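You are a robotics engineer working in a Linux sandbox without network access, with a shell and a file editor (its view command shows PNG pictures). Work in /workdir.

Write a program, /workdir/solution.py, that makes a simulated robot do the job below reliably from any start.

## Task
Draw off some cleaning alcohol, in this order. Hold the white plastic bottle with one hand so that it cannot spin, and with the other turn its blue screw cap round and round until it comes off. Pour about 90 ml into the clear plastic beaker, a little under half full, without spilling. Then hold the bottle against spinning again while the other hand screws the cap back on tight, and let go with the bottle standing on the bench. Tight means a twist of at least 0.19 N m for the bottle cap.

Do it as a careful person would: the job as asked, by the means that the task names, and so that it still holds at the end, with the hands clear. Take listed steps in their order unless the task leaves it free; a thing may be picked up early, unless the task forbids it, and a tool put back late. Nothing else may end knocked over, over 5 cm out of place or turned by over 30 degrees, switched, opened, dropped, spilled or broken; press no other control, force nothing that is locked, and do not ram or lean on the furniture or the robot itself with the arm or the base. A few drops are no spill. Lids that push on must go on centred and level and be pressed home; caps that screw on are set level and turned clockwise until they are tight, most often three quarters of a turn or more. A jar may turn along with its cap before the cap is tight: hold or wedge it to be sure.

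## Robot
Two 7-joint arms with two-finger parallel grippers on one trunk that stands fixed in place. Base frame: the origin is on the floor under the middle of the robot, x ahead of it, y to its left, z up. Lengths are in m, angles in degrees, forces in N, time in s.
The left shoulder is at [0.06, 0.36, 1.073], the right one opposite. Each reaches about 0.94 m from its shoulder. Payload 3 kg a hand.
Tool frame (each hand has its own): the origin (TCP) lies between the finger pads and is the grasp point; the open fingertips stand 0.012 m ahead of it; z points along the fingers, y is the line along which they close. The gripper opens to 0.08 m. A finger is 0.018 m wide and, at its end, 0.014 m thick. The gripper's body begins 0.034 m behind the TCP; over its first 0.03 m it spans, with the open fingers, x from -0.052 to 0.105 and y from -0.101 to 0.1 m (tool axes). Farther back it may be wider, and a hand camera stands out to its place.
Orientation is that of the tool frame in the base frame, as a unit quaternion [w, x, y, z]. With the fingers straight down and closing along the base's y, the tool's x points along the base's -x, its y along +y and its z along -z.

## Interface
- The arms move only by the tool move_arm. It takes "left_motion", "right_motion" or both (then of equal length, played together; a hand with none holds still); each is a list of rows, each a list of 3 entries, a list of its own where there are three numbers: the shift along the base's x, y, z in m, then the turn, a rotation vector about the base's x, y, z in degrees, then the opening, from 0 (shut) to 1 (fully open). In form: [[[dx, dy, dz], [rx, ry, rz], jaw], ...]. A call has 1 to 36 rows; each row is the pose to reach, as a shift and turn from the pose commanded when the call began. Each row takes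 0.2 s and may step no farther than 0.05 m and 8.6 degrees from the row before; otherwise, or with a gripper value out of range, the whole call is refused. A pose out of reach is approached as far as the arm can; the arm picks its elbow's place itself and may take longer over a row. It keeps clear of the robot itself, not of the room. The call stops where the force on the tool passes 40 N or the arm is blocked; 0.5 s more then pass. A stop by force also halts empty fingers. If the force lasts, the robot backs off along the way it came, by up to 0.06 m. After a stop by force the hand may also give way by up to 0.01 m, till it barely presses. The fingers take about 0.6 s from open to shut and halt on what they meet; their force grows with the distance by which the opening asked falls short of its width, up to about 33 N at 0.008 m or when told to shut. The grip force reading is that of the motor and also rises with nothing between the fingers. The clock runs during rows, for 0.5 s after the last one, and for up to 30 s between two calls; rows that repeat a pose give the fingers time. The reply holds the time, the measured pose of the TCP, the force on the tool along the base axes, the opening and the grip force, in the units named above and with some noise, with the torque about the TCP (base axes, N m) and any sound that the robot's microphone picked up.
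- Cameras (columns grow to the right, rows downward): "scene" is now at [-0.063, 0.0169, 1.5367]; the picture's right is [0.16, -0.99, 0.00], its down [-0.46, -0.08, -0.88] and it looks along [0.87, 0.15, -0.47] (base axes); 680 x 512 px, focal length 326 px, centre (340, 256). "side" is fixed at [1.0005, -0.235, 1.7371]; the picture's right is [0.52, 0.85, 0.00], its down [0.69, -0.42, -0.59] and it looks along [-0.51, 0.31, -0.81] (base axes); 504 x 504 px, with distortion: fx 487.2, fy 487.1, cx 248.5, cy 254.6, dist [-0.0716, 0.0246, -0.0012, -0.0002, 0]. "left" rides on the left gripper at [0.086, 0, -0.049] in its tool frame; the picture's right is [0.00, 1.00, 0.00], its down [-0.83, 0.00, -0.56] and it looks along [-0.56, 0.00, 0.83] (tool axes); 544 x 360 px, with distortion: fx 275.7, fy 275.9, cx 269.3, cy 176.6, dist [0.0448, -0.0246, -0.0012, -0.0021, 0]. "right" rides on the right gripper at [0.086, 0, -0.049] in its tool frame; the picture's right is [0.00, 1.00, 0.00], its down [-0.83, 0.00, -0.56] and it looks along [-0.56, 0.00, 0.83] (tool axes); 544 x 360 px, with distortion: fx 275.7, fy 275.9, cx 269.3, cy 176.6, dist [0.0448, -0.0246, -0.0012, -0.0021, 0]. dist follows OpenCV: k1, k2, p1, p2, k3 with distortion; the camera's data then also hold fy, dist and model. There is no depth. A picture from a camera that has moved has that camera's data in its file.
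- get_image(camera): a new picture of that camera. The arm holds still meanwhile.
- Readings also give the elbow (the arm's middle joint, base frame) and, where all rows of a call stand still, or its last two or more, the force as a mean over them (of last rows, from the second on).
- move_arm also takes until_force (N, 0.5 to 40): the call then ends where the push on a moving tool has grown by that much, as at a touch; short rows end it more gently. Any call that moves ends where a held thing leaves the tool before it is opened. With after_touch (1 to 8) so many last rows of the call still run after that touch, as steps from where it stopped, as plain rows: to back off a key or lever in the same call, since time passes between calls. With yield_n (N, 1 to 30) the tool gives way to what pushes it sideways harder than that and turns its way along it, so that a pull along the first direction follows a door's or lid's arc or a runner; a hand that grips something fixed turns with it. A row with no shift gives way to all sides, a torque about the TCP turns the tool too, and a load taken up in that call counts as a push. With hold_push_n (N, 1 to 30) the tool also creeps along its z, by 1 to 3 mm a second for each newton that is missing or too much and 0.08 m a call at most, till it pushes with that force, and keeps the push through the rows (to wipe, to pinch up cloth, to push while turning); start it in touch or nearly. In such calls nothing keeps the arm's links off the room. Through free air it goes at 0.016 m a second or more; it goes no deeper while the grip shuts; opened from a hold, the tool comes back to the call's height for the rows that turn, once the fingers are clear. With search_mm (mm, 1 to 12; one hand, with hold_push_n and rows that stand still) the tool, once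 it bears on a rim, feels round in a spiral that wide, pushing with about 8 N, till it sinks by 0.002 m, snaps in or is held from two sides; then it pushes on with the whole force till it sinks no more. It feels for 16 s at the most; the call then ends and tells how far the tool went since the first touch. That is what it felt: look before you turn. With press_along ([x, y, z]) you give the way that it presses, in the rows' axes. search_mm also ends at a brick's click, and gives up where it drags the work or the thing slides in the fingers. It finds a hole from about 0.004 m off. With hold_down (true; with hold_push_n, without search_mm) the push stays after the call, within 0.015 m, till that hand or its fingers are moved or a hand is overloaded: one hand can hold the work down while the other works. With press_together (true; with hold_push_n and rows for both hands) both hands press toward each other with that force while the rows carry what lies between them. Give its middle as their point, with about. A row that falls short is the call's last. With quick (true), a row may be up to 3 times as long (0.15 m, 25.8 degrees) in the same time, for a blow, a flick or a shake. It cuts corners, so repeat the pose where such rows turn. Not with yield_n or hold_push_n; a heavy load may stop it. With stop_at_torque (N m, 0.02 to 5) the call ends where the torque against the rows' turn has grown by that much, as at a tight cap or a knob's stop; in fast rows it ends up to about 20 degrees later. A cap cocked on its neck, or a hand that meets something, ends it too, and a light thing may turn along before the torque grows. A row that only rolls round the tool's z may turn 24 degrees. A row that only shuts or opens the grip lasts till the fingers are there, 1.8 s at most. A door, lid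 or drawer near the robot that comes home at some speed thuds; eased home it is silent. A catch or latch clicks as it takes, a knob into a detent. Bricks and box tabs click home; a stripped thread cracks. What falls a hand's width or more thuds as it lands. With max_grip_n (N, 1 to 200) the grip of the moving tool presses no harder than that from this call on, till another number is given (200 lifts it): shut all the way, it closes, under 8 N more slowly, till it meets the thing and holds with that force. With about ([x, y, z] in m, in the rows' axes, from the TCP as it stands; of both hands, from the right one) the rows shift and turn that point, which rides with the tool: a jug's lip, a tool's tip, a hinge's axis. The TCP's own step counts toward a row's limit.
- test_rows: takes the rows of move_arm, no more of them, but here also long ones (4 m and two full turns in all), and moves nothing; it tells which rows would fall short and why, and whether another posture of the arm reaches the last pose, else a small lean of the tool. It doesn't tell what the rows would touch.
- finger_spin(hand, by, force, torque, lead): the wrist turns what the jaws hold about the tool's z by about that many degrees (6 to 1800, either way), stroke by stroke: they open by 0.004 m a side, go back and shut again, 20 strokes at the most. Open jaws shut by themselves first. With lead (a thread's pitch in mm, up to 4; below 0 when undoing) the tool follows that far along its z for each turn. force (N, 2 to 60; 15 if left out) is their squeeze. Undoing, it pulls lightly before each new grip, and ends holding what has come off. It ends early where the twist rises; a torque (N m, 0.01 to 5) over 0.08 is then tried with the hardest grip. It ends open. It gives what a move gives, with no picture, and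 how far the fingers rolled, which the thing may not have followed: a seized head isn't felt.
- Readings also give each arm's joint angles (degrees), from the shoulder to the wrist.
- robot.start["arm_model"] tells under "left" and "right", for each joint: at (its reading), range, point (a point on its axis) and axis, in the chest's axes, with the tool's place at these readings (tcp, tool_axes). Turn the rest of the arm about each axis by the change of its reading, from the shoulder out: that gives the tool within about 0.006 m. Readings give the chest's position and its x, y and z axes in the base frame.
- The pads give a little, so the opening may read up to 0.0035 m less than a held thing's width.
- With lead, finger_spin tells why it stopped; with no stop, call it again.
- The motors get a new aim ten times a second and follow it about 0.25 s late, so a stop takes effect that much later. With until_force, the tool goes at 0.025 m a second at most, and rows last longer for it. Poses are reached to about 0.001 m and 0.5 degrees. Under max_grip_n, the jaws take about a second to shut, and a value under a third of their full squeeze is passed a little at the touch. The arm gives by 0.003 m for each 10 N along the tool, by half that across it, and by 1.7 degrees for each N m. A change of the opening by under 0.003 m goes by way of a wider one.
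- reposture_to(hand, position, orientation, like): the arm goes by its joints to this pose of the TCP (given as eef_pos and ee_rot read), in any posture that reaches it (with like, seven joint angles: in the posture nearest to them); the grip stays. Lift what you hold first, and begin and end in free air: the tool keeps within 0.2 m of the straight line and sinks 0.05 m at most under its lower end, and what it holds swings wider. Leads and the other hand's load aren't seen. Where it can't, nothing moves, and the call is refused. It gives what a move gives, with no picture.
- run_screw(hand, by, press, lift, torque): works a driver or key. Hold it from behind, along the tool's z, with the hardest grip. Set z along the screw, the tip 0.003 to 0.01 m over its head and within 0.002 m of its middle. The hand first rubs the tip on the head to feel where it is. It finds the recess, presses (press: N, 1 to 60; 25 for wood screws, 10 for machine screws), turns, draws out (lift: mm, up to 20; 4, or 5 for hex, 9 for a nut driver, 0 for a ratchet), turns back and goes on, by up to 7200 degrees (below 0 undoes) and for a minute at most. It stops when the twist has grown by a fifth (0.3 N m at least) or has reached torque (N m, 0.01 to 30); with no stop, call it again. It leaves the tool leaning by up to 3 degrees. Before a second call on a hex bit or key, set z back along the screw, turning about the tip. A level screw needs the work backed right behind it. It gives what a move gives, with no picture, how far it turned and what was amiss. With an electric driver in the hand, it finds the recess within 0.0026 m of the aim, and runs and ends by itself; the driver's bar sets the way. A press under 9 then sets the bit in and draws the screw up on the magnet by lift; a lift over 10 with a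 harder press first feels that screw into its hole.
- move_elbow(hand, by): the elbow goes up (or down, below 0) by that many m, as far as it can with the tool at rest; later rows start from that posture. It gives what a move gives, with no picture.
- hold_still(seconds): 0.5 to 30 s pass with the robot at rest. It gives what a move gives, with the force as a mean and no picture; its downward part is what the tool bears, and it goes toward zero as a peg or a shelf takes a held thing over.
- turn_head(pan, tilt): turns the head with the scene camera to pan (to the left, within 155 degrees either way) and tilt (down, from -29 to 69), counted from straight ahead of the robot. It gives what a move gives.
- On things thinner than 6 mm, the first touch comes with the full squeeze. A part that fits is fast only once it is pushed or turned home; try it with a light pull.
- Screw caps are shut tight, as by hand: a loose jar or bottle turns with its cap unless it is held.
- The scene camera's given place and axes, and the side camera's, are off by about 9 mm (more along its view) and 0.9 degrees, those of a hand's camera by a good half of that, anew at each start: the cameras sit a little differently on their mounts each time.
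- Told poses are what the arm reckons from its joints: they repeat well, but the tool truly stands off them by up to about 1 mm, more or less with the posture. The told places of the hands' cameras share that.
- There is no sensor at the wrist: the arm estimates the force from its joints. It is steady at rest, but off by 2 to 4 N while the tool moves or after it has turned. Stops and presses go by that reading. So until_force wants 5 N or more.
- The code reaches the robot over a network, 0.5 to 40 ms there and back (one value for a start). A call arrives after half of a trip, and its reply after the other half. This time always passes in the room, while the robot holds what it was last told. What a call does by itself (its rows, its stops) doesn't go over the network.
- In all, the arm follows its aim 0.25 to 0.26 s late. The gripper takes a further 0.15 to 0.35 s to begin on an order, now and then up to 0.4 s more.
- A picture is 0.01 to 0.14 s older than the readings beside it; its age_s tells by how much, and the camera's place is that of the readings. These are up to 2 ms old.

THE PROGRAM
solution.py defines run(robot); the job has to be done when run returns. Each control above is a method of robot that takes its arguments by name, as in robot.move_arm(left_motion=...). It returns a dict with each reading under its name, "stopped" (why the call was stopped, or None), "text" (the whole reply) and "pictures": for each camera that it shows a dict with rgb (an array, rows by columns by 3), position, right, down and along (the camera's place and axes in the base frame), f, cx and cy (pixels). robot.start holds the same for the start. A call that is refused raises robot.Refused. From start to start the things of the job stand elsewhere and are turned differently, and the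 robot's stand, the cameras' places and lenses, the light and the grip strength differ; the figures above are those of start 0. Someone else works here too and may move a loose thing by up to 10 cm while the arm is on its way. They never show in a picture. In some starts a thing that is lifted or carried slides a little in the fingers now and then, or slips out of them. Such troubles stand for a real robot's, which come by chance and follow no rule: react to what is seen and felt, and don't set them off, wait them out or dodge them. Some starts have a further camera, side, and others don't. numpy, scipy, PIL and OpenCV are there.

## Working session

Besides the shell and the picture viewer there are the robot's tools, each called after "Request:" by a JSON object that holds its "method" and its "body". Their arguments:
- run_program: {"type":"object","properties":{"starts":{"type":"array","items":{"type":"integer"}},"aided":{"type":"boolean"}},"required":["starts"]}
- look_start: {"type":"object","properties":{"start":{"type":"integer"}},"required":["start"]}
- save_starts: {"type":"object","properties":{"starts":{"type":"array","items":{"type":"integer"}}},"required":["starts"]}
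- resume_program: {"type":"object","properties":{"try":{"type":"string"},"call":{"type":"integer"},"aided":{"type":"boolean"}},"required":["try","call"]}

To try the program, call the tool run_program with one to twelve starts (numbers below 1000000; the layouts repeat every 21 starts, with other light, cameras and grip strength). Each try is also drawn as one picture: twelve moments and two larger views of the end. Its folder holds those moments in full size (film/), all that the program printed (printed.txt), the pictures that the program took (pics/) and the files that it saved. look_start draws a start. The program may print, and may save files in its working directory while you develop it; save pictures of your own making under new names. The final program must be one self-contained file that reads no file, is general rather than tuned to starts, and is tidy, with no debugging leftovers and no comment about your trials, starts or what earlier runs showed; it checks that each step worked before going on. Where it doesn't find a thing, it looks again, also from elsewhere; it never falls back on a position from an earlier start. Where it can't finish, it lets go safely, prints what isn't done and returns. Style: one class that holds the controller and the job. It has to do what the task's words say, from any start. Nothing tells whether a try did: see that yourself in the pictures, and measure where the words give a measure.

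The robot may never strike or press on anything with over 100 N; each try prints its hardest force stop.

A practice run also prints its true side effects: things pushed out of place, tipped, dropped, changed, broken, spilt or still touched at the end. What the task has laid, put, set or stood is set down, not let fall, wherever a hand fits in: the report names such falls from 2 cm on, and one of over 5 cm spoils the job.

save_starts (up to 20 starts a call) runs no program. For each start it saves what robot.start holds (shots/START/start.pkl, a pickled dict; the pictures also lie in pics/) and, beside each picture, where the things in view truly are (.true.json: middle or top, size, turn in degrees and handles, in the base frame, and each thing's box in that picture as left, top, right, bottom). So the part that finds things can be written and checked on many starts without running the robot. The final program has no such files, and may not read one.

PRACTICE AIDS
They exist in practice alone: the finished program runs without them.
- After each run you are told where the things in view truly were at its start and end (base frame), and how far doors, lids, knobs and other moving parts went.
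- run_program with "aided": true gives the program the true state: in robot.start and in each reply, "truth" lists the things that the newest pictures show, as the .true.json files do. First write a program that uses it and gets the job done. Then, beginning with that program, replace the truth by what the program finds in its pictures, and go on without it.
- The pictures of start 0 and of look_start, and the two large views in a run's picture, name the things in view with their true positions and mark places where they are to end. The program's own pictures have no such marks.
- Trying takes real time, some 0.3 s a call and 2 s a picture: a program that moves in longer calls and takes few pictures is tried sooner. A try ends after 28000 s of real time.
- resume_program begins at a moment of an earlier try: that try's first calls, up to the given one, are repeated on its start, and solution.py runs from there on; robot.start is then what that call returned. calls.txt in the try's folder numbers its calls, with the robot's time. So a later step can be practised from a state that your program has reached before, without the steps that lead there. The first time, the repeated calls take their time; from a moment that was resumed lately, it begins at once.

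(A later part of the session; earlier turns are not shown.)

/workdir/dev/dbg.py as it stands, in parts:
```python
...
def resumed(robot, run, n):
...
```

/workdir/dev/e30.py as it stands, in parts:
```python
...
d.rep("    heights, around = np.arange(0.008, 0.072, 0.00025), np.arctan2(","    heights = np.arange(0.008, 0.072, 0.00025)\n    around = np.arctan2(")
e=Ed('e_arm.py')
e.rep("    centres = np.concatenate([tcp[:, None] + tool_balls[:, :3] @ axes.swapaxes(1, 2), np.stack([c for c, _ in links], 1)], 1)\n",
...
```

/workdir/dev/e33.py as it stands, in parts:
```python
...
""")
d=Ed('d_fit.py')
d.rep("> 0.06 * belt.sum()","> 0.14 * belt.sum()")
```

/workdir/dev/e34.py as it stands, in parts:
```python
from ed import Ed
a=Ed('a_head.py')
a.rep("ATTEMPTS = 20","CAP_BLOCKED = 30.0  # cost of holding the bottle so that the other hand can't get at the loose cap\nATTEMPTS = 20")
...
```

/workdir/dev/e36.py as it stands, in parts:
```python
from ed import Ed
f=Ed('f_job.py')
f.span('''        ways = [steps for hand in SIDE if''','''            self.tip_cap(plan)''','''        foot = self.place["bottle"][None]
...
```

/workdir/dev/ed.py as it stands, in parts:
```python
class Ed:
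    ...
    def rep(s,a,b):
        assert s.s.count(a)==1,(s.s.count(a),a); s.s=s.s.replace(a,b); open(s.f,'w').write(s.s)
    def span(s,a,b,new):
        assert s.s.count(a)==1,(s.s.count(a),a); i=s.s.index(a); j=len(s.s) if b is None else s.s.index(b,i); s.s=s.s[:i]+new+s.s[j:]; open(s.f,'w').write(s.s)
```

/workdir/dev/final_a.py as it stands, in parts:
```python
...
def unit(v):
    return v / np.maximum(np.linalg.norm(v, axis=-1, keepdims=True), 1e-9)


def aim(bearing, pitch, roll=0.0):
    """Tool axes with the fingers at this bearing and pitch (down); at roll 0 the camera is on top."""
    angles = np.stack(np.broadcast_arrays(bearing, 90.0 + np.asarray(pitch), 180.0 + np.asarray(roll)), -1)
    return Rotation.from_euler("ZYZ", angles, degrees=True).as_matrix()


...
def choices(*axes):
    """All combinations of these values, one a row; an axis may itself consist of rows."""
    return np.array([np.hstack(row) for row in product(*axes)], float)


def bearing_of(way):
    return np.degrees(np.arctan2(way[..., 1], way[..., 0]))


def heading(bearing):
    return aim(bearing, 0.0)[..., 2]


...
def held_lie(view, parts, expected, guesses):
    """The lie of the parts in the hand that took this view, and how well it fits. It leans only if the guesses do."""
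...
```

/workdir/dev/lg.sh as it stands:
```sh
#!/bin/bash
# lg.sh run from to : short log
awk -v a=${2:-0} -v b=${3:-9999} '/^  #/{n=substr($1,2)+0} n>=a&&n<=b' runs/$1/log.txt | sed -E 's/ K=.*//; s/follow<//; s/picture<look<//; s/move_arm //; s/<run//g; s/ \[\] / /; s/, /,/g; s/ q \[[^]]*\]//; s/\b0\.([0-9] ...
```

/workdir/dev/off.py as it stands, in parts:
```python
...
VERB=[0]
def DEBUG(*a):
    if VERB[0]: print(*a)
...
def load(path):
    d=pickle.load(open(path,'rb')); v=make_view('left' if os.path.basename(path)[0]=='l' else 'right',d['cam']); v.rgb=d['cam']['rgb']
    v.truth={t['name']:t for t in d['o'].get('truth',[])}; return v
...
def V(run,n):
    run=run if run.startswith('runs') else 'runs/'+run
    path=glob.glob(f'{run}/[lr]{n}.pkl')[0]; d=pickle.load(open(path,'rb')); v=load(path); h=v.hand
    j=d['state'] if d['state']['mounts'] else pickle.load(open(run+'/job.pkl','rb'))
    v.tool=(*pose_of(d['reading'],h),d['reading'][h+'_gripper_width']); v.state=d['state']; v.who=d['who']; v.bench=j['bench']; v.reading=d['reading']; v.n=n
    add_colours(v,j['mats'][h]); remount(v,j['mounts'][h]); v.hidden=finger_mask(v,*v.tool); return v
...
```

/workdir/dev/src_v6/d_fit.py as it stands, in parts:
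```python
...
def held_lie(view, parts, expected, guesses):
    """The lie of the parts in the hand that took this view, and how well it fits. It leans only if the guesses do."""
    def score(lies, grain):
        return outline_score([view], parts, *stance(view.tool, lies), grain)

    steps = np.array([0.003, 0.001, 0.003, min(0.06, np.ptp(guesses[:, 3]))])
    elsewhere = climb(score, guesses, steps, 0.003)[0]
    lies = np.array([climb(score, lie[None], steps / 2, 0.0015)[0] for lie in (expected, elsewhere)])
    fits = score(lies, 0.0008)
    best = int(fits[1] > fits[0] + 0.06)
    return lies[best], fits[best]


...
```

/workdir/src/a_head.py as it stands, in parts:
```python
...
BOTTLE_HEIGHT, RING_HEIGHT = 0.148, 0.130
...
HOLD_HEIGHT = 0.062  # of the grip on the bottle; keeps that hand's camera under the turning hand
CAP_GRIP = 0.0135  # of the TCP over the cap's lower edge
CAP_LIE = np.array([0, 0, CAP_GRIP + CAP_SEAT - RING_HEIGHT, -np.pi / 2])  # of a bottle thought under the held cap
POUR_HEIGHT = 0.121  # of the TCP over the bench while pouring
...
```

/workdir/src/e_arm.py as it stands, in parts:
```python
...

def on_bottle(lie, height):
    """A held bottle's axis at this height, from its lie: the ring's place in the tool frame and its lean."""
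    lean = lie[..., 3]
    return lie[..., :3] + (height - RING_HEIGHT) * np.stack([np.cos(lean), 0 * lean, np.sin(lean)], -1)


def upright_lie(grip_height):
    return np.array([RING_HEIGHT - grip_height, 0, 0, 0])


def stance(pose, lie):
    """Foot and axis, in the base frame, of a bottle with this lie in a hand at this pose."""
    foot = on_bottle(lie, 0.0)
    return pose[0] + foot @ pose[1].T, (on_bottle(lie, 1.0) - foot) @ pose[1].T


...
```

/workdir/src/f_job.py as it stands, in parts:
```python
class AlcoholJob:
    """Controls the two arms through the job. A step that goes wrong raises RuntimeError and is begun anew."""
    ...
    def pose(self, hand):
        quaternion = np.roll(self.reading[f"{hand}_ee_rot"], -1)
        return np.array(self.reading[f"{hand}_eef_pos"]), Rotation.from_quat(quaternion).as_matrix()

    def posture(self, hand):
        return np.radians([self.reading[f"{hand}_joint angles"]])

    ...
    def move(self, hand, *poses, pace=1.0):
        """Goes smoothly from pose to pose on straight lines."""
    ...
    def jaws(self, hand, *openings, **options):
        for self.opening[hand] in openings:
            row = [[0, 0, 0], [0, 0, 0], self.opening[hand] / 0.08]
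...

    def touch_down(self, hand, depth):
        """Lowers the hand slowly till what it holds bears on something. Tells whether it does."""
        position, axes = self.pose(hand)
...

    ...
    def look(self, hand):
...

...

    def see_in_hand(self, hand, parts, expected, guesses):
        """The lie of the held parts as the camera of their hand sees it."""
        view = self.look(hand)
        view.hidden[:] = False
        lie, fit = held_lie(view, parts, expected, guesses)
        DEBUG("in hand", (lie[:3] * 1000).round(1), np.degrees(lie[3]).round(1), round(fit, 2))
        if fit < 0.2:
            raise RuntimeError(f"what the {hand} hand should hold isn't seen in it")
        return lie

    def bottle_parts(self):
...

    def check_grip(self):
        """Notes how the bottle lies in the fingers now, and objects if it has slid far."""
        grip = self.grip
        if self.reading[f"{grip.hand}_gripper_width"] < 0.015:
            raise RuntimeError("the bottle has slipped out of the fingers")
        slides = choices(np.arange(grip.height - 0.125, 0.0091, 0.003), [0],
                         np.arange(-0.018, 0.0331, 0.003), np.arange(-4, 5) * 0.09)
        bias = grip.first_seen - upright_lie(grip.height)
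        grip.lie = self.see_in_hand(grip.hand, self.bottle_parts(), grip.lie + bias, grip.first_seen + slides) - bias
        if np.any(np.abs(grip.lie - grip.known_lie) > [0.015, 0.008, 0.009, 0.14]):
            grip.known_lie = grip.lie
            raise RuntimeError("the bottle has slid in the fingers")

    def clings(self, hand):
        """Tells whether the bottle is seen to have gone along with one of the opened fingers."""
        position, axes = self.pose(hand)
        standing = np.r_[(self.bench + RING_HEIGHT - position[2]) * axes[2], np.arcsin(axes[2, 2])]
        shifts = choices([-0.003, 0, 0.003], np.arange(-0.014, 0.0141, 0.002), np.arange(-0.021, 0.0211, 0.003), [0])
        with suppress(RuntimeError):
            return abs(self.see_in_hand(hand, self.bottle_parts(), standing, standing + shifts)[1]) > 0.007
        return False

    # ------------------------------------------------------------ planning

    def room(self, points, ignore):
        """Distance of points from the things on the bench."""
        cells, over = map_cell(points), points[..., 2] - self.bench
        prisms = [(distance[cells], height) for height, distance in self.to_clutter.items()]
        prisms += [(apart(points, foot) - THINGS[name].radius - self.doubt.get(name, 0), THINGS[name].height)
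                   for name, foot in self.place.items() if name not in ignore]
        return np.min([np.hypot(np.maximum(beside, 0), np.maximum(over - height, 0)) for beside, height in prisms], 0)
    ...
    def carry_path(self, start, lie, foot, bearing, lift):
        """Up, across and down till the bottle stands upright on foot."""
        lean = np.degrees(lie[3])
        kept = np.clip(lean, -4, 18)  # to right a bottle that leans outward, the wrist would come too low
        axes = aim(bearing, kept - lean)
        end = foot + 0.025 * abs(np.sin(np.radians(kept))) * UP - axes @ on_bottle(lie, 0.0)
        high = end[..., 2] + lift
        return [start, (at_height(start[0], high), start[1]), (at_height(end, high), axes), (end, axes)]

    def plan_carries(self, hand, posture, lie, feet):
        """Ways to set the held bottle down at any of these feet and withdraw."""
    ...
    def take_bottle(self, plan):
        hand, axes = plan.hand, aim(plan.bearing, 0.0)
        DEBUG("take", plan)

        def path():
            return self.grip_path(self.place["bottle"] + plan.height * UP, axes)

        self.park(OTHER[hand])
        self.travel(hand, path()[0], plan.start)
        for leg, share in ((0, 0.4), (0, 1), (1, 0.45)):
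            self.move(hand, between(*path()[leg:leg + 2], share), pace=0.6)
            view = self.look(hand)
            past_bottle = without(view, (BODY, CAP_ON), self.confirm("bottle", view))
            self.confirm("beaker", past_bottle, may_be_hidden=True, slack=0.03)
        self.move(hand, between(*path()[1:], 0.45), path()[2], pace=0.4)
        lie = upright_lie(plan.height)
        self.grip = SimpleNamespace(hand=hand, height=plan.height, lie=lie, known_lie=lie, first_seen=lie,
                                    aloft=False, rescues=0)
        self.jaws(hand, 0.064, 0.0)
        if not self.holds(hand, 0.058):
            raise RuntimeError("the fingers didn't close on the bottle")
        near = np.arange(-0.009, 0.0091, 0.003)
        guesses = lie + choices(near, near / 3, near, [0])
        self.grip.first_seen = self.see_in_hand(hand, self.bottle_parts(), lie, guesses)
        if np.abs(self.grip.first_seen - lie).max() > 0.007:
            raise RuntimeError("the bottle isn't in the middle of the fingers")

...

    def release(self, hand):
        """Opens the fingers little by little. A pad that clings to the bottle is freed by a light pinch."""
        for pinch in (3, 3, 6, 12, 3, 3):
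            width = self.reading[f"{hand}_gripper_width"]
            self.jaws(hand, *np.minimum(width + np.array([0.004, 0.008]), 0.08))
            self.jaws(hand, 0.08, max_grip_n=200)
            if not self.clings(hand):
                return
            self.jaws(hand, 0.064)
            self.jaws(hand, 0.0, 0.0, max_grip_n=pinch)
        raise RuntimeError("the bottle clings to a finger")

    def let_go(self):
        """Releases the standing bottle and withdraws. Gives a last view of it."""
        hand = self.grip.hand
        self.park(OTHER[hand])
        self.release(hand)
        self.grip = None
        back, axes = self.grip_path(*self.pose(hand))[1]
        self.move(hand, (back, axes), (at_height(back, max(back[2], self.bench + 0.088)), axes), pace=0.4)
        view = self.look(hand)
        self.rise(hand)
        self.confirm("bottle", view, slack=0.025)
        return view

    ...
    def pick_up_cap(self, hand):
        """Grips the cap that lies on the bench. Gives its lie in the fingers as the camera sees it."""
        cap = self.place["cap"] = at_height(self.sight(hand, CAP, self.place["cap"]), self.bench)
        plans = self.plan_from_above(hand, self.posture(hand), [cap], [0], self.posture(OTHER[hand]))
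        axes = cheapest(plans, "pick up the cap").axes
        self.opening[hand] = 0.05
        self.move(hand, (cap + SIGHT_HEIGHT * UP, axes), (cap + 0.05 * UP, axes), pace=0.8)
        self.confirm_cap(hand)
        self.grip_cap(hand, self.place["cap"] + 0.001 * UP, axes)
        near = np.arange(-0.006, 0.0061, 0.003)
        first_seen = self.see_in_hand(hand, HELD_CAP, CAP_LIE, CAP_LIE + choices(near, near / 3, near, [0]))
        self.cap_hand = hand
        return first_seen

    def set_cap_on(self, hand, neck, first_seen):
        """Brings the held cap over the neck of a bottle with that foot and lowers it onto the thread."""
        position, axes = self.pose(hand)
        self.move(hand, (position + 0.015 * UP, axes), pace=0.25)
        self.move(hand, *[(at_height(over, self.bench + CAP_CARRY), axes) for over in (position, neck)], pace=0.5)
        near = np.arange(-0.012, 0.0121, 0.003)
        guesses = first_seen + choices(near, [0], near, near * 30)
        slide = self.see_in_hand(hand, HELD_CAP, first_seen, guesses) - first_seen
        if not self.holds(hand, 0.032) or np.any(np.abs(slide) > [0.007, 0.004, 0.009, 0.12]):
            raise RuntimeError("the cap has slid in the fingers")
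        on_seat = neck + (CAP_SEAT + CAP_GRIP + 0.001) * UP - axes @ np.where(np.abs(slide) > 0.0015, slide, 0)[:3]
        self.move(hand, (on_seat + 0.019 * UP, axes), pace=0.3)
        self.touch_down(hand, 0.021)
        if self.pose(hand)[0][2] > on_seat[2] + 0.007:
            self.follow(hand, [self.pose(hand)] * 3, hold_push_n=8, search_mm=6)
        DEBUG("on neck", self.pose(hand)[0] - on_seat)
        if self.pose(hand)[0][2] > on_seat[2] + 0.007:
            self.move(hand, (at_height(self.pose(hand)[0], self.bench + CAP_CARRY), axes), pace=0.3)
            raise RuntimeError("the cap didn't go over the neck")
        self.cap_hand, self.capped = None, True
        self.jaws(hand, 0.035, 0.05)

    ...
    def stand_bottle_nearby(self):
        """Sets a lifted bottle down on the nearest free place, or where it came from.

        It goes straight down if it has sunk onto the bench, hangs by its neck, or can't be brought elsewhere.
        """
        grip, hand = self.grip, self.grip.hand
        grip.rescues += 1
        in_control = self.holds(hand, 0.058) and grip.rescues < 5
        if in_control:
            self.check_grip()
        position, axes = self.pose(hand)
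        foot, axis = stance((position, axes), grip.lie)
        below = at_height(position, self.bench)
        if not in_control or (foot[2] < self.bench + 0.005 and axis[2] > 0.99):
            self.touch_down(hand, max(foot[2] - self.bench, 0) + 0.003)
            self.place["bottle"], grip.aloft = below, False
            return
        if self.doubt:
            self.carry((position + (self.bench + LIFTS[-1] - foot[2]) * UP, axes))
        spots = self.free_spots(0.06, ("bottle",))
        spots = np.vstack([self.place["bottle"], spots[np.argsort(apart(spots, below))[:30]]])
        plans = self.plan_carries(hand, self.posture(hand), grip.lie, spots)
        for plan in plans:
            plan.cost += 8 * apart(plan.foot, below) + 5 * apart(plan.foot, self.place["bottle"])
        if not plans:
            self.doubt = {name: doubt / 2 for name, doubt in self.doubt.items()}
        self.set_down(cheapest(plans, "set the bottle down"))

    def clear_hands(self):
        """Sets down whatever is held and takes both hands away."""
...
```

View /workdir/dev/v.png

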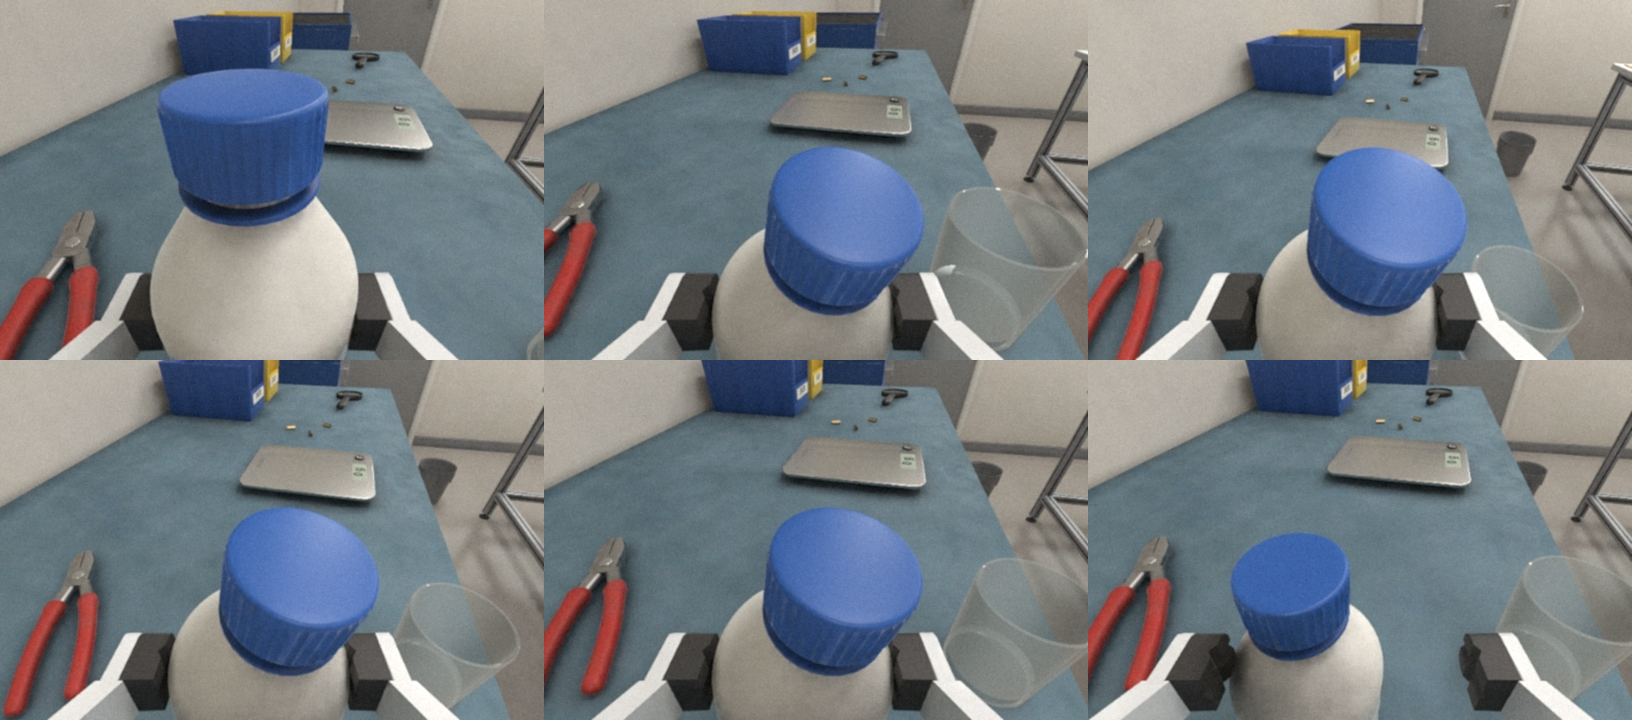

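```bash
cd /workdir/dev && cp -r ../src src_v7 && python - <<'EOF'
from ed import *
e=Ed('a_head.py')
e.rep("CAP_SEAT - RING_HEIGHT, -np.pi / 2])  #","CAP_SEAT - RING_HEIGHT, -np.pi / 2, 0])  #")
e=Ed('e_arm.py')
e.span("def on_bottle(lie, height):","def stance(pose",'''def on_bottle(lie, height):
    """A held bottle's axis at this height. Its lie is the ring's place in the tool frame, its lean and its cant."""
    lean, cant = lie[..., 3], lie[..., 4]  # along the fingers, and toward one of them
    return lie[..., :3] + (height - RING_HEIGHT) * unit(np.stack([np.cos(lean), np.tan(cant), np.sin(lean)], -1))


def upright_lie(grip_height):
    return np.array([RING_HEIGHT - grip_height, 0, 0, 0, 0])


''')
e=Ed('d_fit.py')
e.rep("steps = np.array([0.003, 0.001, 0.003, min(0.06, np.ptp(guesses[:, 3]))])","steps = np.r_[0.003, 0.001, 0.003, np.minimum(0.06, np.ptp(guesses[:, 3:], 0))]")
e=Ed('f_job.py')
e.rep('''        slides = choices(np.arange(grip.height - 0.125, 0.0091, 0.003), [0],
                         np.arange(-0.018, 0.0331, 0.003), np.arange(-4, 5) * 0.09)
''','''        cants = np.arange(-2, 3) * 0.1 if grip.rescues else [0]  # it can only cant once the pads are on its shoulder
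        slides = choices(np.arange(grip.height - 0.125, 0.0091, 0.003), [0],
                         np.arange(-0.018, 0.0331, 0.003), np.arange(-4, 5) * 0.09, cants)
        slides[:, 1] = 0.04 * slides[:, 4]
''')
e.rep("> [0.015, 0.008, 0.009, 0.14]):","> [0.015, 0.008, 0.009, 0.14, 0.14]):")
e.span("    def clings(self, hand):","    # ------------------------------------------------------------ planning",'''    def off_centre(self, hand):
        """How far toward one of the opened fingers the bottle is seen to stand."""
        position, axes = self.pose(hand)
        standing = np.r_[(self.bench + RING_HEIGHT - position[2]) * axes[2], np.arcsin(axes[2, [2, 1]])]
        shifts = choices([-0.003, 0, 0.003], np.arange(-7, 8) * 0.002, np.arange(-7, 8) * 0.003, [0], [0])
        with suppress(RuntimeError):
            return self.see_in_hand(hand, self.bottle_parts(), standing, standing + shifts)[1] - standing[1]
        return 0.0

''')
e.rep("guesses = lie + choices(near, near / 3, near, [0])","guesses = lie + choices(near, near / 3, near, [0], [0])")
e.span("    def release(self, hand):","    def let_go(self):",'''    def release(self, hand):
        """Opens the fingers little by little, till the bottle stands clear of both.

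        A pad that clings to the bottle is freed by a light pinch; if that doesn't do, the hand follows the bottle.
        """
        for again, pinch in enumerate((3, 3, 6, 12, 3, 3)):
            width = self.reading[f"{hand}_gripper_width"]
            self.jaws(hand, *np.minimum(width + np.array([0.004, 0.008]), 0.08))
            self.jaws(hand, 0.08, max_grip_n=200)
            aside = self.off_centre(hand)
            if abs(aside) < 0.007:
                return
            self.jaws(hand, 0.064)
            if again:
                position, axes = self.pose(hand)
                self.move(hand, (position + aside / 2 * heading(bearing_of(axes[:, 1])), axes), pace=0.25)
            self.jaws(hand, 0.0, 0.0, max_grip_n=pinch)
        raise RuntimeError("the bottle clings to a finger")

''')
e.rep("CAP_LIE + choices(near, near / 3, near, [0]))","CAP_LIE + choices(near, near / 3, near, [0], [0]))")
e.rep("choices(near, [0], near, near * 30)","choices(near, [0], near, near * 30, [0])")
e.rep("np.any(np.abs(slide) > [0.007,","np.any(np.abs(slide[:4]) > [0.007,")
e.rep("self.touch_down(hand, max(foot[2] - self.bench, 0) + 0.003)","self.touch_down(hand, position[2] - self.bench - HOLD_HEIGHT + 0.003)")
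EOF
cd /workdir; grep -n -E 'lie\b|clings' src/*.py | grep -v '"""' | cut -c1-170; grep -n clings dev/f*.py; awk 'length>120 && !/DEBUG/' src/*.py
cat > dev/e42.py <<'EOF'
import os
os.environ['OMP_NUM_THREADS']=os.environ['OPENBLAS_NUM_THREADS']='1'
exec(open('/workdir/dev/off.py').read()); cv2.setNumThreads(1)
runs=sorted(glob.glob('runs/02[789]_*')+glob.glob('runs/03[89]_*')+glob.glob('runs/04[23]_*'))[int(sys.argv[1])::2]
for run in runs:
    L=open(run+'/log.txt').read().split('\n')
    for i,l in enumerate(L):
        if ' pic ' not in l or 'check_grip' not in l: continue
        n=int(l.split()[0][1:])
        try: d=pickle.load(open(glob.glob(f'{run}/[lr]{n}.pkl')[0],'rb'))
        except IndexError: continue
        g=d['state']['grip']
        if not hasattr(g,'known_lie') or np.abs(g.known_lie-upright_lie(g.height)[:4]).max()<1e-9: continue
        v=V(run,n); j=AlcoholJob.__new__(AlcoholJob); vars(j).update(v.state); j.reading=v.reading; j.look=lambda h:v; g=j.grip; g.rescues=1
        for k in ('lie','known_lie','first_seen'): setattr(g,k,np.r_[getattr(g,k),0])
        got=[]; DEBUG=lambda *a:got.append(a); t=time.time()
        try: j.check_grip()
        except RuntimeError as e: pass
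        print(run[5:],n,j.capped,'old',L[i+1][8:],'new',got[0][1:],'cant',np.degrees(g.lie[4]).round(1),round(time.time()-t,1),flush=True)
EOF
time (python dev/e42.py 0 > dev/o1.txt & python dev/e42.py 1 > dev/o2.txt; wait); cat dev/o1.txt dev/o2.txt | sed -E 's/np.float64|array|[(),]//g; s/ +/ /g'
```

```text
src/d_fit.py:112:def held_lie(view, parts, expected, guesses):
src/d_fit.py:119:    lies = np.array([climb(score, lie[None], steps / 2, 0.0015)[0] for lie in (expected, elsewhere)])
src/d_fit.py:152:    lie, side_fit = climb(on_side, guesses, [0.003, 0.003, 15], 0.003)
src/d_fit.py:154:    DEBUG("attitude", flat, flat_fit, lie, side_fit)
src/d_fit.py:157:    foot, axis, half = (flat, UP, 0.008) if flat_fit > side_fit else (at_height(lie, foot[2]), heading(lie[2]), 0.016)
src/e_arm.py:93:def on_bottle(lie, height):
src/e_arm.py:95:    lean, cant = lie[..., 3], lie[..., 4]  # along the fingers, and toward one of them
src/e_arm.py:96:    return lie[..., :3] + (height - RING_HEIGHT) * unit(np.stack([np.cos(lean), np.tan(cant), np.sin(lean)], -1))
src/e_arm.py:99:def upright_lie(grip_height):
src/e_arm.py:103:def stance(pose, lie):
src/e_arm.py:105:    foot = on_bottle(lie, 0.0)
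src/e_arm.py:106:    return pose[0] + foot @ pose[1].T, (on_bottle(lie, 1.0) - foot) @ pose[1].T
src/f_job.py:195:            raise RuntimeError("the cap doesn't lie as it was thought to")
src/f_job.py:224:        lie, fit = held_lie(view, parts, expected, guesses)
src/f_job.py:225:        DEBUG("in hand", (lie[:3] * 1000).round(1), np.degrees(lie[3]).round(1), round(fit, 2))
src/f_job.py:228:        return lie
src/f_job.py:242:        bias = grip.first_seen - upright_lie(grip.height)
src/f_job.py:243:        grip.lie = self.see_in_hand(grip.hand, self.bottle_parts(), grip.lie + bias, grip.first_seen + slides) - bias
src/f_job.py:244:        if np.any(np.abs(grip.lie - grip.known_lie) > [0.015, 0.008, 0.009, 0.14, 0.14]):
src/f_job.py:245:            grip.known_lie = grip.lie
src/f_job.py:324:    def carry_path(self, start, lie, foot, bearing, lift):
src/f_job.py:326:        lean = np.degrees(lie[3])
src/f_job.py:329:        end = foot + 0.025 * abs(np.sin(np.radians(kept))) * UP - axes @ on_bottle(lie, 0.0)
src/f_job.py:333:    def plan_carries(self, hand, posture, lie, feet):
src/f_job.py:338:        path = self.carry_path(start, lie, options[:, :3], bearings, options[:, 4])
src/f_job.py:339:        cost, end = self.rehearse(hand, posture, path, gripper_balls(0.058, RING_HEIGHT - lie[0]))
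src/f_job.py:344:    def pour_pose(self, lie, style, tilt):
src/f_job.py:348:        the hand comes to lie above it, and how far the hand is swung outward before it begins.
src/f_job.py:354:        lip = aim(bearing, 0.0, way * max(tilt, 65)) @ spin @ on_bottle(lie, BOTTLE_HEIGHT - 0.001)
src/f_job.py:359:    def pour_path(self, start, lie, style, lift):
src/f_job.py:361:        tilts = [self.pour_pose(lie, style, tilt) for tilt in (0, 45, 65, 96)]
src/f_job.py:372:        cost, end = self.rehearse(hand, posture, self.pour_path(start, upright_lie(HOLD_HEIGHT), style, lift), balls)
src/f_job.py:404:            plan.path = self.pour_path(self.pose(hand), self.grip.lie, plan.style, plan.lift)
src/f_job.py:501:        lie = upright_lie(plan.height)
src/f_job.py:502:        self.grip = SimpleNamespace(hand=hand, height=plan.height, lie=lie, known_lie=lie, first_seen=lie,
src/f_job.py:508:        guesses = lie + choices(near, near / 3, near, [0], [0])
src/f_job.py:509:        self.grip.first_seen = self.see_in_hand(hand, self.bottle_parts(), lie, guesses)
src/f_job.py:510:        if np.abs(self.grip.first_seen - lie).max() > 0.007:
src/f_job.py:515:        hand, lie = self.grip.hand, self.grip.lie
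src/f_job.py:521:                self.move(hand, (position - axes[:, 0] * (self.grip.lie - lie)[0], axes), pace=0.6)
src/f_job.py:528:        self.carry(*self.carry_path(self.pose(hand), self.grip.lie, plan.foot, plan.bearing, plan.lift)[1:3])
src/f_job.py:529:        self.move(hand, self.carry_path(self.pose(hand), self.grip.lie, plan.foot, plan.bearing, 0.007)[2], pace=0.4)
src/f_job.py:538:        A pad that clings to the bottle is freed by a light pinch; if that doesn't do, the hand follows the bottle.
src/f_job.py:552:        raise RuntimeError("the bottle clings to a finger")
src/f_job.py:579:                for carry in self.plan_carries(hand, grip.end, upright_lie(grip.height), feet):
src/f_job.py:803:            self.move(hand, self.pour_pose(self.grip.lie, style, tilt), pace=0.25)
src/f_job.py:821:            self.carry(self.pour_pose(self.grip.lie, plan.style, tilt), watcher=watcher)
src/f_job.py:866:        foot, axis = stance((position, axes), grip.lie)
src/f_job.py:876:        plans = self.plan_carries(hand, self.posture(hand), grip.lie, spots)
dev/final_a.py:821:    def clings(self, hand):
dev/final_a.py:1108:        """Opens the fingers little by little. A pad that clings to the bottle is freed by a light pinch."""
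dev/final_a.py:1113:            if not self.clings(hand):
dev/final_a.py:1117:        raise RuntimeError("the bottle clings to a finger")
027_start124 622 False old [70.5 -0.8 2.7] 0.6 0.63 new [70.4 -0.8 2.8] 1.0 0.62 cant -0.0 3.7
027_start124 624 False old [70.5 -0.8 2.6] 0.8 0.62 new [70.7 -0.8 2.6] 0.3 0.61 cant -0.1 3.9
027_start124 627 False old [71. -0.9 2.2] 0.2 0.62 new [71. -0.9 2.2] 0.4 0.62 cant -0.1 4.1
027_start124 630 False old [70.7 -0.7 2.6] 0.2 0.61 new [70.7 -0.7 2.6] -0.0 0.61 cant -0.1 3.9
028_start137 43 True old [27.9 0.4 1.4] 0.1 0.56 new [27.9 0.4 1.3] 0.5 0.56 cant 0.4 3.8
028_start137 46 True old [27.6 -0.3 2.4] 0.8 0.56 new [27.4 -0.3 2.5] 0.8 0.56 cant 0.1 3.9
028_start137 49 True old [27.9 -0. 2.3] 0.8 0.56 new [27.9 -0. 2.3] 0.8 0.56 cant 0.0 3.7
028_start137 109 True old [28.2 0. 0.2] 0.0 0.56 new [28.4 -0. 0.1] -0.0 0.56 cant 0.2 3.9
028_start137 112 True old [ 5.3 0.1 -0.6] -8.1 0.47 new [26. -0.6 -8. ] -24.3 0.45 cant -11.3 3.6
028_start137 114 True old [ 5.1 0.1 -0.6] -6.4 0.45 new [ 5.2 0.1 -0.6] -6.8 0.46 cant 0.7 4.0
028_start137 117 True old [17.8 -0.1 -7.5] -30.4 0.45 new [17.1 -1.2 -5.7] -16.8 0.44 cant -6.5 4.7
028_start137 119 True old [17.4 -0.1 -7.4] -31.0 0.51 new [18. -0.1 -7.8] -30.6 0.5 cant 1.7 3.9
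028_start137 122 True old [17.9 -0.1 -7.8] -31.7 0.5 new [18.2 -0.2 -7.7] -30.5 0.5 cant 1.1 4.0
028_start137 125 True old [12.2 -1.6 -5.2] -13.6 0.56 new [13.9 -0.4 -7.4] -19.9 0.57 cant 12.9 3.7
028_start137 127 True old [12.4 -1.8 -5.3] -12.4 0.55 new [12. -1.8 -5.1] -13.4 0.55 cant 1.1 3.9
028_start137 130 True old [12.3 -0.5 -6. ] -10.7 0.55 new [11.9 -0.5 -5.7] -12.4 0.56 cant 1.4 4.0
028_start137 133 True old [12.3 -0.3 -5.9] -11.1 0.56 new [12. -0.3 -5.7] -12.0 0.57 cant 1.3 3.8
028_start137 136 True old [12.1 0.1 -5.2] -11.4 0.55 new [13.3 0.3 -5.8] -7.6 0.54 cant 3.8 3.9
028_start137 139 True old [12.4 0.1 -5.4] -11.3 0.54 new [12.1 0.2 -5.5] -14.4 0.54 cant 2.2 4.4
028_start137 142 True old [12.1 0.1 -4.9] -11.4 0.55 new [11.9 0. -4.9] -10.7 0.54 cant -0.4 4.5
028_start137 145 True old [12.1 0.3 -5.1] -11.2 0.55 new [12.1 0.4 -5. ] -12.0 0.55 cant 4.8 3.8
028_start137 148 True old [12.4 0.3 -5.4] -11.2 0.55 new [12.5 0.2 -5.7] -12.3 0.55 cant -1.0 3.7
028_start137 151 True old [12.2 0. -5.2] -11.4 0.55 new [12.2 0. -5.5] -12.2 0.56 cant -1.0 3.9
028_start137 154 True old [12.1 -0.1 -5.2] -11.5 0.55 new [12.1 -0.1 -5.3] -13.6 0.55 cant -1.3 3.9
028_start137 157 True old [12.1 -0. -5.2] -11.4 0.55 new [11.6 -0.1 -5. ] -14.5 0.54 cant -1.8 3.7
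028_start137 160 True old [12.5 -0.3 -4.7] -12.3 0.49 new [11.8 -0.5 -3.9] -11.1 0.49 cant -1.3 3.8
028_start137 163 True old [12.7 -0.3 -4.6] -12.3 0.48 new [11.3 -0.7 -3.4] -11.5 0.49 cant -1.4 3.8
028_start137 166 True old [11.2 -0.5 -3.4] -13.0 0.49 new [11.6 -0.5 -3.5] -12.9 0.49 cant -2.0 3.6
028_start137 169 True old [12.1 -0.2 -4.5] -11.7 0.54 new [12.2 -0.2 -4.3] -11.5 0.54 cant -3.7 3.4
028_start137 172 True old [12.1 -0.1 -4.5] -12.4 0.53 new [12.9 -0.2 -5.7] -15.1 0.54 cant -5.6 3.6
028_start137 175 True old [12.5 -0.4 -4.9] -12.9 0.55 new [12.6 -0.5 -5.1] -13.1 0.54 cant -3.9 3.9
028_start137 178 True old [12.8 -0.3 -4.9] -10.3 0.54 new [11.9 -0.4 -4.8] -14.8 0.55 cant -1.7 4.6
028_start137 181 True old [12.9 0.1 -4.4] -12.3 0.52 new [13. 0.1 -4.8] -12.6 0.52 cant 0.4 3.6
028_start137 184 True old [12.7 -0.4 -4.7] -12.7 0.52 new [13.1 -0.4 -5.7] -15.1 0.54 cant -5.6 3.9
028_start137 187 True old [12.7 -0.3 -4.7] -12.9 0.53 new [12.8 -0.4 -5.4] -14.0 0.53 cant -2.7 3.9
028_start137 190 True old [13.1 -0.1 -4.6] -12.5 0.52 new [12.9 -0.2 -5.1] -13.5 0.52 cant -2.9 3.9
028_start137 193 True old [12.8 -0.1 -4.9] -12.5 0.53 new [12.6 -0.2 -5. ] -12.9 0.53 cant 0.3 3.7
028_start137 196 True old [12.7 -0.2 -4.8] -12.6 0.53 new [12.8 -0.5 -5.3] -13.2 0.55 cant -5.8 3.8
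028_start137 199 True old [13.4 -0.1 -5.2] -13.8 0.49 new [12.5 -0.4 -4.8] -15.7 0.5 cant -1.9 3.7
028_start137 202 True old [13.8 -0.1 -5.4] -13.7 0.48 new [13.9 -0.4 -5.8] -15.1 0.51 cant -5.6 3.7
028_start137 205 True old [13.4 -0.3 -5.5] -11.4 0.55 new [13.7 -0.5 -5.9] -13.6 0.58 cant -4.5 4.6
028_start143 46 True old [34. 0.6 0.6] -0.7 0.57 new [34. 0.6 0.5] -0.4 0.57 cant 0.2 5.2
028_start143 48 True old [34. 0.5 -0.2] 0.1 0.57 new [33.9 0.5 -0.1] 0.1 0.57 cant -0.1 3.7
028_start143 51 True old [34. 0.6 -0. ] -0.0 0.57 new [34.1 0.6 -0.1] 0.1 0.57 cant -0.0 3.8
028_start143 110 True old [34.6 4.7 6.3] -13.6 0.5 new [33.9 4.2 5.7] -3.4 0.59 cant 5.5 3.9
028_start143 113 True old [34.7 5. 6.2] -13.4 0.5 new [33.8 4.4 5.6] -3.3 0.59 cant 5.4 3.8
028_start143 116 True old [33.4 5. 7.4] -13.2 0.48 new [34.1 4.3 6.5] -9.8 0.53 cant 5.1 3.8
028_start143 171 True old [35.2 0.5 0.9] 0.6 0.58 new [35.3 0.5 0.8] 0.5 0.58 cant -0.3 3.9
028_start143 174 True old [35.1 0.6 0.9] 0.5 0.58 new [35.1 0.7 0.9] 0.5 0.58 cant -0.3 3.8
028_start143 177 True old [35.5 0.6 1. ] 0.6 0.58 new [35.3 0.6 1.2] 0.6 0.58 cant -0.3 3.9
029_start147 73 False old [51.9 1.1 0.6] 1.1 0.66 new [51.8 1.1 0.7] 1.2 0.66 cant -0.2 3.9
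039_start113 48 True old [52.5 2.4 0.9] -4.6 0.55 new [52.7 2.2 0.5] -2.6 0.6 cant 1.6 4.6
027_start135 43 True old [32.3 1.2 -0.2] 0.6 0.59 new [32.3 1.2 -0.2] 0.6 0.58 cant 0.2 3.9
027_start135 46 True old [32.4 1.3 0.2] 0.6 0.59 new [32.3 1.3 0.3] 0.6 0.57 cant 0.1 4.2
027_start135 49 True old [32.6 1.2 0.2] 0.6 0.59 new [32.7 1.2 0.2] 0.5 0.57 cant 0.1 4.4
027_start135 176 False old [56.6 1.2 5.4] 1.5 0.61 new [56.7 1.2 5.3] 1.5 0.63 cant 0.0 4.0
027_start135 178 False old [56.7 1.1 5.3] 1.5 0.61 new [56.6 1.1 5.3] 1.7 0.63 cant 0.1 3.5
027_start135 180 False old [55.2 1.3 4.6] 10.2 0.62 new [56.7 1.2 5.4] 1.5 0.64 cant 0.0 4.2
027_start135 182 False old [55.6 1.3 4.9] 7.9 0.63 new [56.8 1.2 5.4] 1.6 0.64 cant 0.0 3.9
027_start135 184 False old [54.9 1.5 5.2] 10.7 0.62 new [57. 1.4 5.4] 1.3 0.64 cant 0.0 3.5
027_start135 186 False old [56.2 1.1 5.2] 3.3 0.63 new [56.1 1.1 5.2] 3.4 0.63 cant -0.0 3.5
029_start137 44 True old [19.4 4.2 1. ] -8.2 0.51 new [18.5 4.1 1.1] -4.3 0.55 cant 3.3 4.1
029_start137 46 True old [20. 4.4 0.6] -8.4 0.52 new [18.6 4.3 1.1] -7.0 0.55 cant 3.0 4.5
029_start137 48 True old [18.6 1.7 -3.8] -29.6 0.43 new [31.7 2.1 -9. ] -31.4 0.46 cant 11.0 4.0
038_start176 45 True old [49.3 1. 1.2] -6.9 0.55 new [49.3 0.8 0.9] -4.8 0.61 cant 1.7 4.3
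043_start194 49 True old [-4.8 3.7 18.8] -10.6 0.24 new [28.7 7.2 -2.8] -10.0 0.59 cant 11.8 4.1
043_start194 52 True old [-2.7 3.7 16.6] -10.6 0.25 new [29. 6.8 -3.5] -9.9 0.6 cant 11.6 4.2
043_start194 54 True old [ 3.3 4.7 13. ] -8.8 0.28 new [28.8 6.8 -2.9] -9.7 0.59 cant 11.6 3.8
043_start194 60 True old [ 7.3 5.3 10.5] -7.9 0.28 new [29.1 7. -2.9] -9.8 0.59 cant 11.5 4.0
043_start194 63 True old [9.3 6. 8.8] -8.7 0.29 new [29.1 7. -3. ] -9.7 0.59 cant 11.6 4.1
real	3m29.396s
user	4m26.378s
sys	0m4.464s
```

```bash
cd /workdir && python - <<'EOF'
import glob,numpy as np
F=[]
for f in sorted(glob.glob('runs/02[89]_*/log.txt')+glob.glob('runs/03[89]_*/log.txt')+glob.glob('runs/04[23]_*/log.txt')):
    L=open(f).read().split('\n')
    for i,l in enumerate(L):
        if ' pic ' in l and 'check_grip' in l: F.append((float(L[i+1].split()[-1]),f[5:-8],l.split()[0],L[i+1]))
F.sort(); print(len(F),np.percentile([f[0] for f in F],[1,5,25,50])); [print(f) for f in F[:16]]
EOF
dev/lg.sh 029_start137 38 62 200 | grep -v -E '^(thing|confirm|calib)'
```

```text
1539 [0.49  0.569 0.62  0.65 ]
(0.24, '043_start194', '#49', 'in hand [-4.8  3.7 18.8] -10.6 0.24')
(0.25, '043_start194', '#52', 'in hand [-2.7  3.7 16.6] -10.6 0.25')
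(0.26, '043_start194', '#46', 'in hand [-6.6  3.3 20. ] -10.2 0.26')
(0.28, '043_start194', '#54', 'in hand [ 3.3  4.7 13. ] -8.8 0.28')
(0.28, '043_start194', '#60', 'in hand [ 7.3  5.3 10.5] -7.9 0.28')
(0.29, '043_start194', '#63', 'in hand [9.3 6.  8.8] -8.7 0.29')
(0.43, '029_start137', '#48', 'in hand [18.6  1.7 -3.8] -29.6 0.43')
(0.45, '028_start137', '#114', 'in hand [ 5.1  0.1 -0.6] -6.4 0.45')
(0.45, '028_start137', '#117', 'in hand [17.8 -0.1 -7.5] -30.4 0.45')
(0.47, '028_start137', '#112', 'in hand [ 5.3  0.1 -0.6] -8.1 0.47')
(0.48, '028_start137', '#163', 'in hand [12.7 -0.3 -4.6] -12.3 0.48')
(0.48, '028_start137', '#202', 'in hand [13.8 -0.1 -5.4] -13.7 0.48')
(0.48, '028_start143', '#116', 'in hand [33.4  5.   7.4] -13.2 0.48')
(0.49, '028_start137', '#160', 'in hand [12.5 -0.3 -4.7] -12.3 0.49')
(0.49, '028_start137', '#166', 'in hand [11.2 -0.5 -3.4] -13.0 0.49')
(0.49, '028_start137', '#199', 'in hand [13.4 -0.1 -5.2] -13.8 0.49')
  #38 right jaws<take_bottle<fetch<hold_for_capping t 66.2 [.8589,-.0559,.9867] F [2.5,.5,4.0] w .0565 
  #39 pic right see_in_hand<take_bottle 
in hand [45.7 -.3 -.1] .0 .59
  #40 right move<carry<set_down t 69.9 [.8591,-.0564,1.0388] F [2.0,1.9,3.2] w .0536 
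  #41 right move<carry<set_down t 70.8 [.8588,-.0555,1.0396] F [2.6,1.4,3.9] w .0536 
  #42 pic right see_in_hand<check_grip 
in hand [19.7  4.3  1.1] -10.1 .52
SETBACK the bottle has slid in the fingers
  #43 left jaws<clear_hands t 73.6 [.4201,.3999,1.2501] F [-.6,-.9,.7] w .08 
  #44 pic right see_in_hand<check_grip 
in hand [19.4  4.2  1. ] -8.2 .51
  #45 right move<carry<set_down t 77.3 [.8584,-.0554,1.033] F [2.3,1.0,4.1] w .0534 
  #46 pic right see_in_hand<check_grip 
in hand [20.   4.4  .6] -8.4 .52
  #47 right move<carry<set_down t 81.6 [.8391,-.0563,1.0324] F [.8,2.6,3.3] w .0461 
  #48 pic right see_in_hand<check_grip 
in hand [18.6  1.7 -3.8] -29.6 .43
SETBACK the bottle has slid in the fingers
  #49 left jaws<clear_hands t 84.6 [.42,.3999,1.2501] F [-1.2,-.6,.7] w .08 
  #50 right touch_down<stand_bottle_nearby<clear_hands t 88.0 [.8395,-.0558,1.0259] F [1.0,.0,.8] w .0419 ["stopped in row 15 (right hand): the force on the tool changed by as much as was asked; the c
  #51 right jaws<let_go<clear_hands t 89.1 [.8392,-.0569,1.0258] F [.4,.3,1.2] w .0458 
  #52 right jaws<let_go<clear_hands t 90.4 [.8393,-.0568,1.0258] F [.2,-.3,1.1] w .0498 
  #53 right jaws<let_go<clear_hands t 91.8 [.8392,-.0569,1.0258] F [.0,-.2,1.0] w .0798 
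  #54 right move<let_go<clear_hands t 94.9 [.7856,-.1221,1.0255] F [-.2,.1,1.9] w .0798 
  #55 pic right let_go<clear_hands 
  #56 right move<rise<let_go t 97.4 [.7854,-.1221,1.1809] F [.1,-.9,.8] w .0798 
  #57 reposture_to right travel<park<clear_hands t 99.1 [.6838,-.1606,1.2613] F [.3,.1,-.3] w .0798 
  #58 reposture_to right travel<park<clear_hands t 100.8 [.5581,-.2505,1.2591] F [.0,-.4,-.7] w .0798 
  #59 reposture_to right travel<park<clear_hands t 102.5 [.4201,-.4004,1.2502] F [-2.2,-1.5,-3.3] w .0798 
  #60 reposture_to left travel<survey t 104.3 [.4902,.179,1.2698] F [-.7,.3,-.7] w .08 
  #61 pic left picture<survey 
  #62 left move<survey t 107.4 [.5902,.1213,1.2603] F [-3.1,-1.0,1.3] w .08 
```

```bash
cd /workdir/dev && python - <<'EOF'
from ed import *
e=Ed('f_job.py')
e.span("    def see_in_hand(self","        if fit < 0.2:",'''    def see_in_hand(self, hand, parts, expected, *searches):
        """The lie of the held parts as the camera of their hand sees it. The searches are tried till one fits well."""
        view = self.look(hand)
        view.hidden[:] = False
        for guesses in searches:
            lie, fit = held_lie(view, parts, expected, guesses)
            DEBUG("in hand", (lie[:3] * 1000).round(1), np.degrees(lie[3:]).round(1), round(fit, 2))
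            if fit > 0.4:
                break
''')
e.span("        cants = np.arange(-2, 3)","        if np.any(np.abs(grip.lie",'''        down, out = np.arange(grip.height - 0.125, 0.0091, 0.003), np.arange(-0.018, 0.0331, 0.003)
        slid = grip.first_seen + choices(down, [0], out, np.arange(-4, 5) * 0.09, [0])
        canted = np.vstack([slid + [0, 0.04 * cant, 0, 0, cant] for cant in (-0.2, -0.1, 0, 0.1, 0.2)])
        bias = grip.first_seen - upright_lie(grip.height)
        grip.lie = self.see_in_hand(grip.hand, self.bottle_parts(), grip.lie + bias, slid, canted) - bias
''')
e.rep("        lean = np.degrees(lie[3])\n","        lean, cant = np.degrees(lie[3:])\n")
e.rep("axes = aim(bearing, kept - lean)","axes = aim(bearing, kept - lean, -cant)")
EOF
cd /workdir; awk 'length>120 && !/DEBUG/' src/*.py; python - <<'EOF'
exec(open('/workdir/dev/off.py').read())
j=AlcoholJob.__new__(AlcoholJob); vars(j).update(pickle.load(open('runs/043_start194/job.pkl','rb')))
v=V('043_start194',46); vars(j).update(v.state); j.reading=v.reading; j.look=lambda h:v; g=j.grip; j.doubt={}
for k in ('lie','known_lie','first_seen'): setattr(g,k,np.r_[getattr(g,k),0])
VERB[0]=1
try: j.check_grip()
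except RuntimeError as e: print(e)
j.check_grip()
print(stance(j.pose('left'),g.lie))
P=j.carry_path(j.pose('left'),g.lie,np.array([.77,.17,j.bench]),-70,.018); print(stance(P[-1],g.lie))
print(len(j.plan_carries('left',j.posture('left'),g.lie,np.array([[.775,.175,j.bench]]))))
EOF
cat > dev/x10.py <<'EOF'

def run(robot):
    j=resumed(robot,'043_start194',46); g=j.grip; j.doubt={}; j.to_pour=True; j.way_back=[]; j.cap_hand=None; j.most_seen_ml=0.
    for k in ('lie','known_lie','first_seen'): setattr(g,k,np.r_[getattr(g,k),0])
    for k in range(4):
        try: j.clear_hands(); break
        except RuntimeError as e: DEBUG('SETBACK',e); print(e)
EOF
dev/build.sh dev/x10.py; sed -n 43,47p runs/043_start194/calls.txt
```

```text
in hand [-6.6  3.3 20. ] [-10.2   0. ] 0.26
in hand [28.9  7.2 -2.9] [-10.   11.8] 0.6
the bottle has slid in the fingers
in hand [28.8  7.2 -2.8] [-10.   11.8] 0.59
(array([0.778, 0.155, 0.911]), array([-0.244,  0.116,  0.963]))
(array([0.77 , 0.17 , 0.907]), array([-0.025,  0.061,  0.998]))
15
1585 solution.py
43 66.6 s get_image
44 70.2 s move_arm
45 71.1 s move_arm
46 71.1 s get_image
47 73.3 s move_arm
```

Request:
{"method": "resume_program", "body": {"try": "043_start194", "call": 45, "aided": true}}

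```text
start 194: the program ran to its end; ended at 114 s after 25 calls; force stops 0; side effects: none; picture: runs/044_start194/film.png
truly, at the start (base frame, m): isopropanol bottle middle [0.834, 0.127, 0.976], turned -130.0 degrees; plastic beaker middle [0.661, 0.078, 0.942], turned -33.0 degrees; bottle cap middle [0.834, 0.127, 1.045], turned -130.0 degrees; parts scale tare button middle [0.712, -0.305, 0.921], slid to -0.0 (shut 0.0, open 0.002); parts scale middle [0.798, -0.25, 0.911], turned -90.0 degrees
truly, at the end (base frame, m): isopropanol bottle middle [0.776, 0.144, 0.976], turned -92.0 degrees; plastic beaker middle [0.661, 0.078, 0.942], turned -33.0 degrees
truly, parts that move: parts scale tare button slides from 0 (shut) to 2 (open) mm: -0 at the start, -0 to -0 on the way, -0 at the end; left rework bench drawer slides from 0 (shut) to 415 (open) mm: 0 at the start, 0 to 0 on the way, 0 at the end
the bottle has slid in the fingers
```

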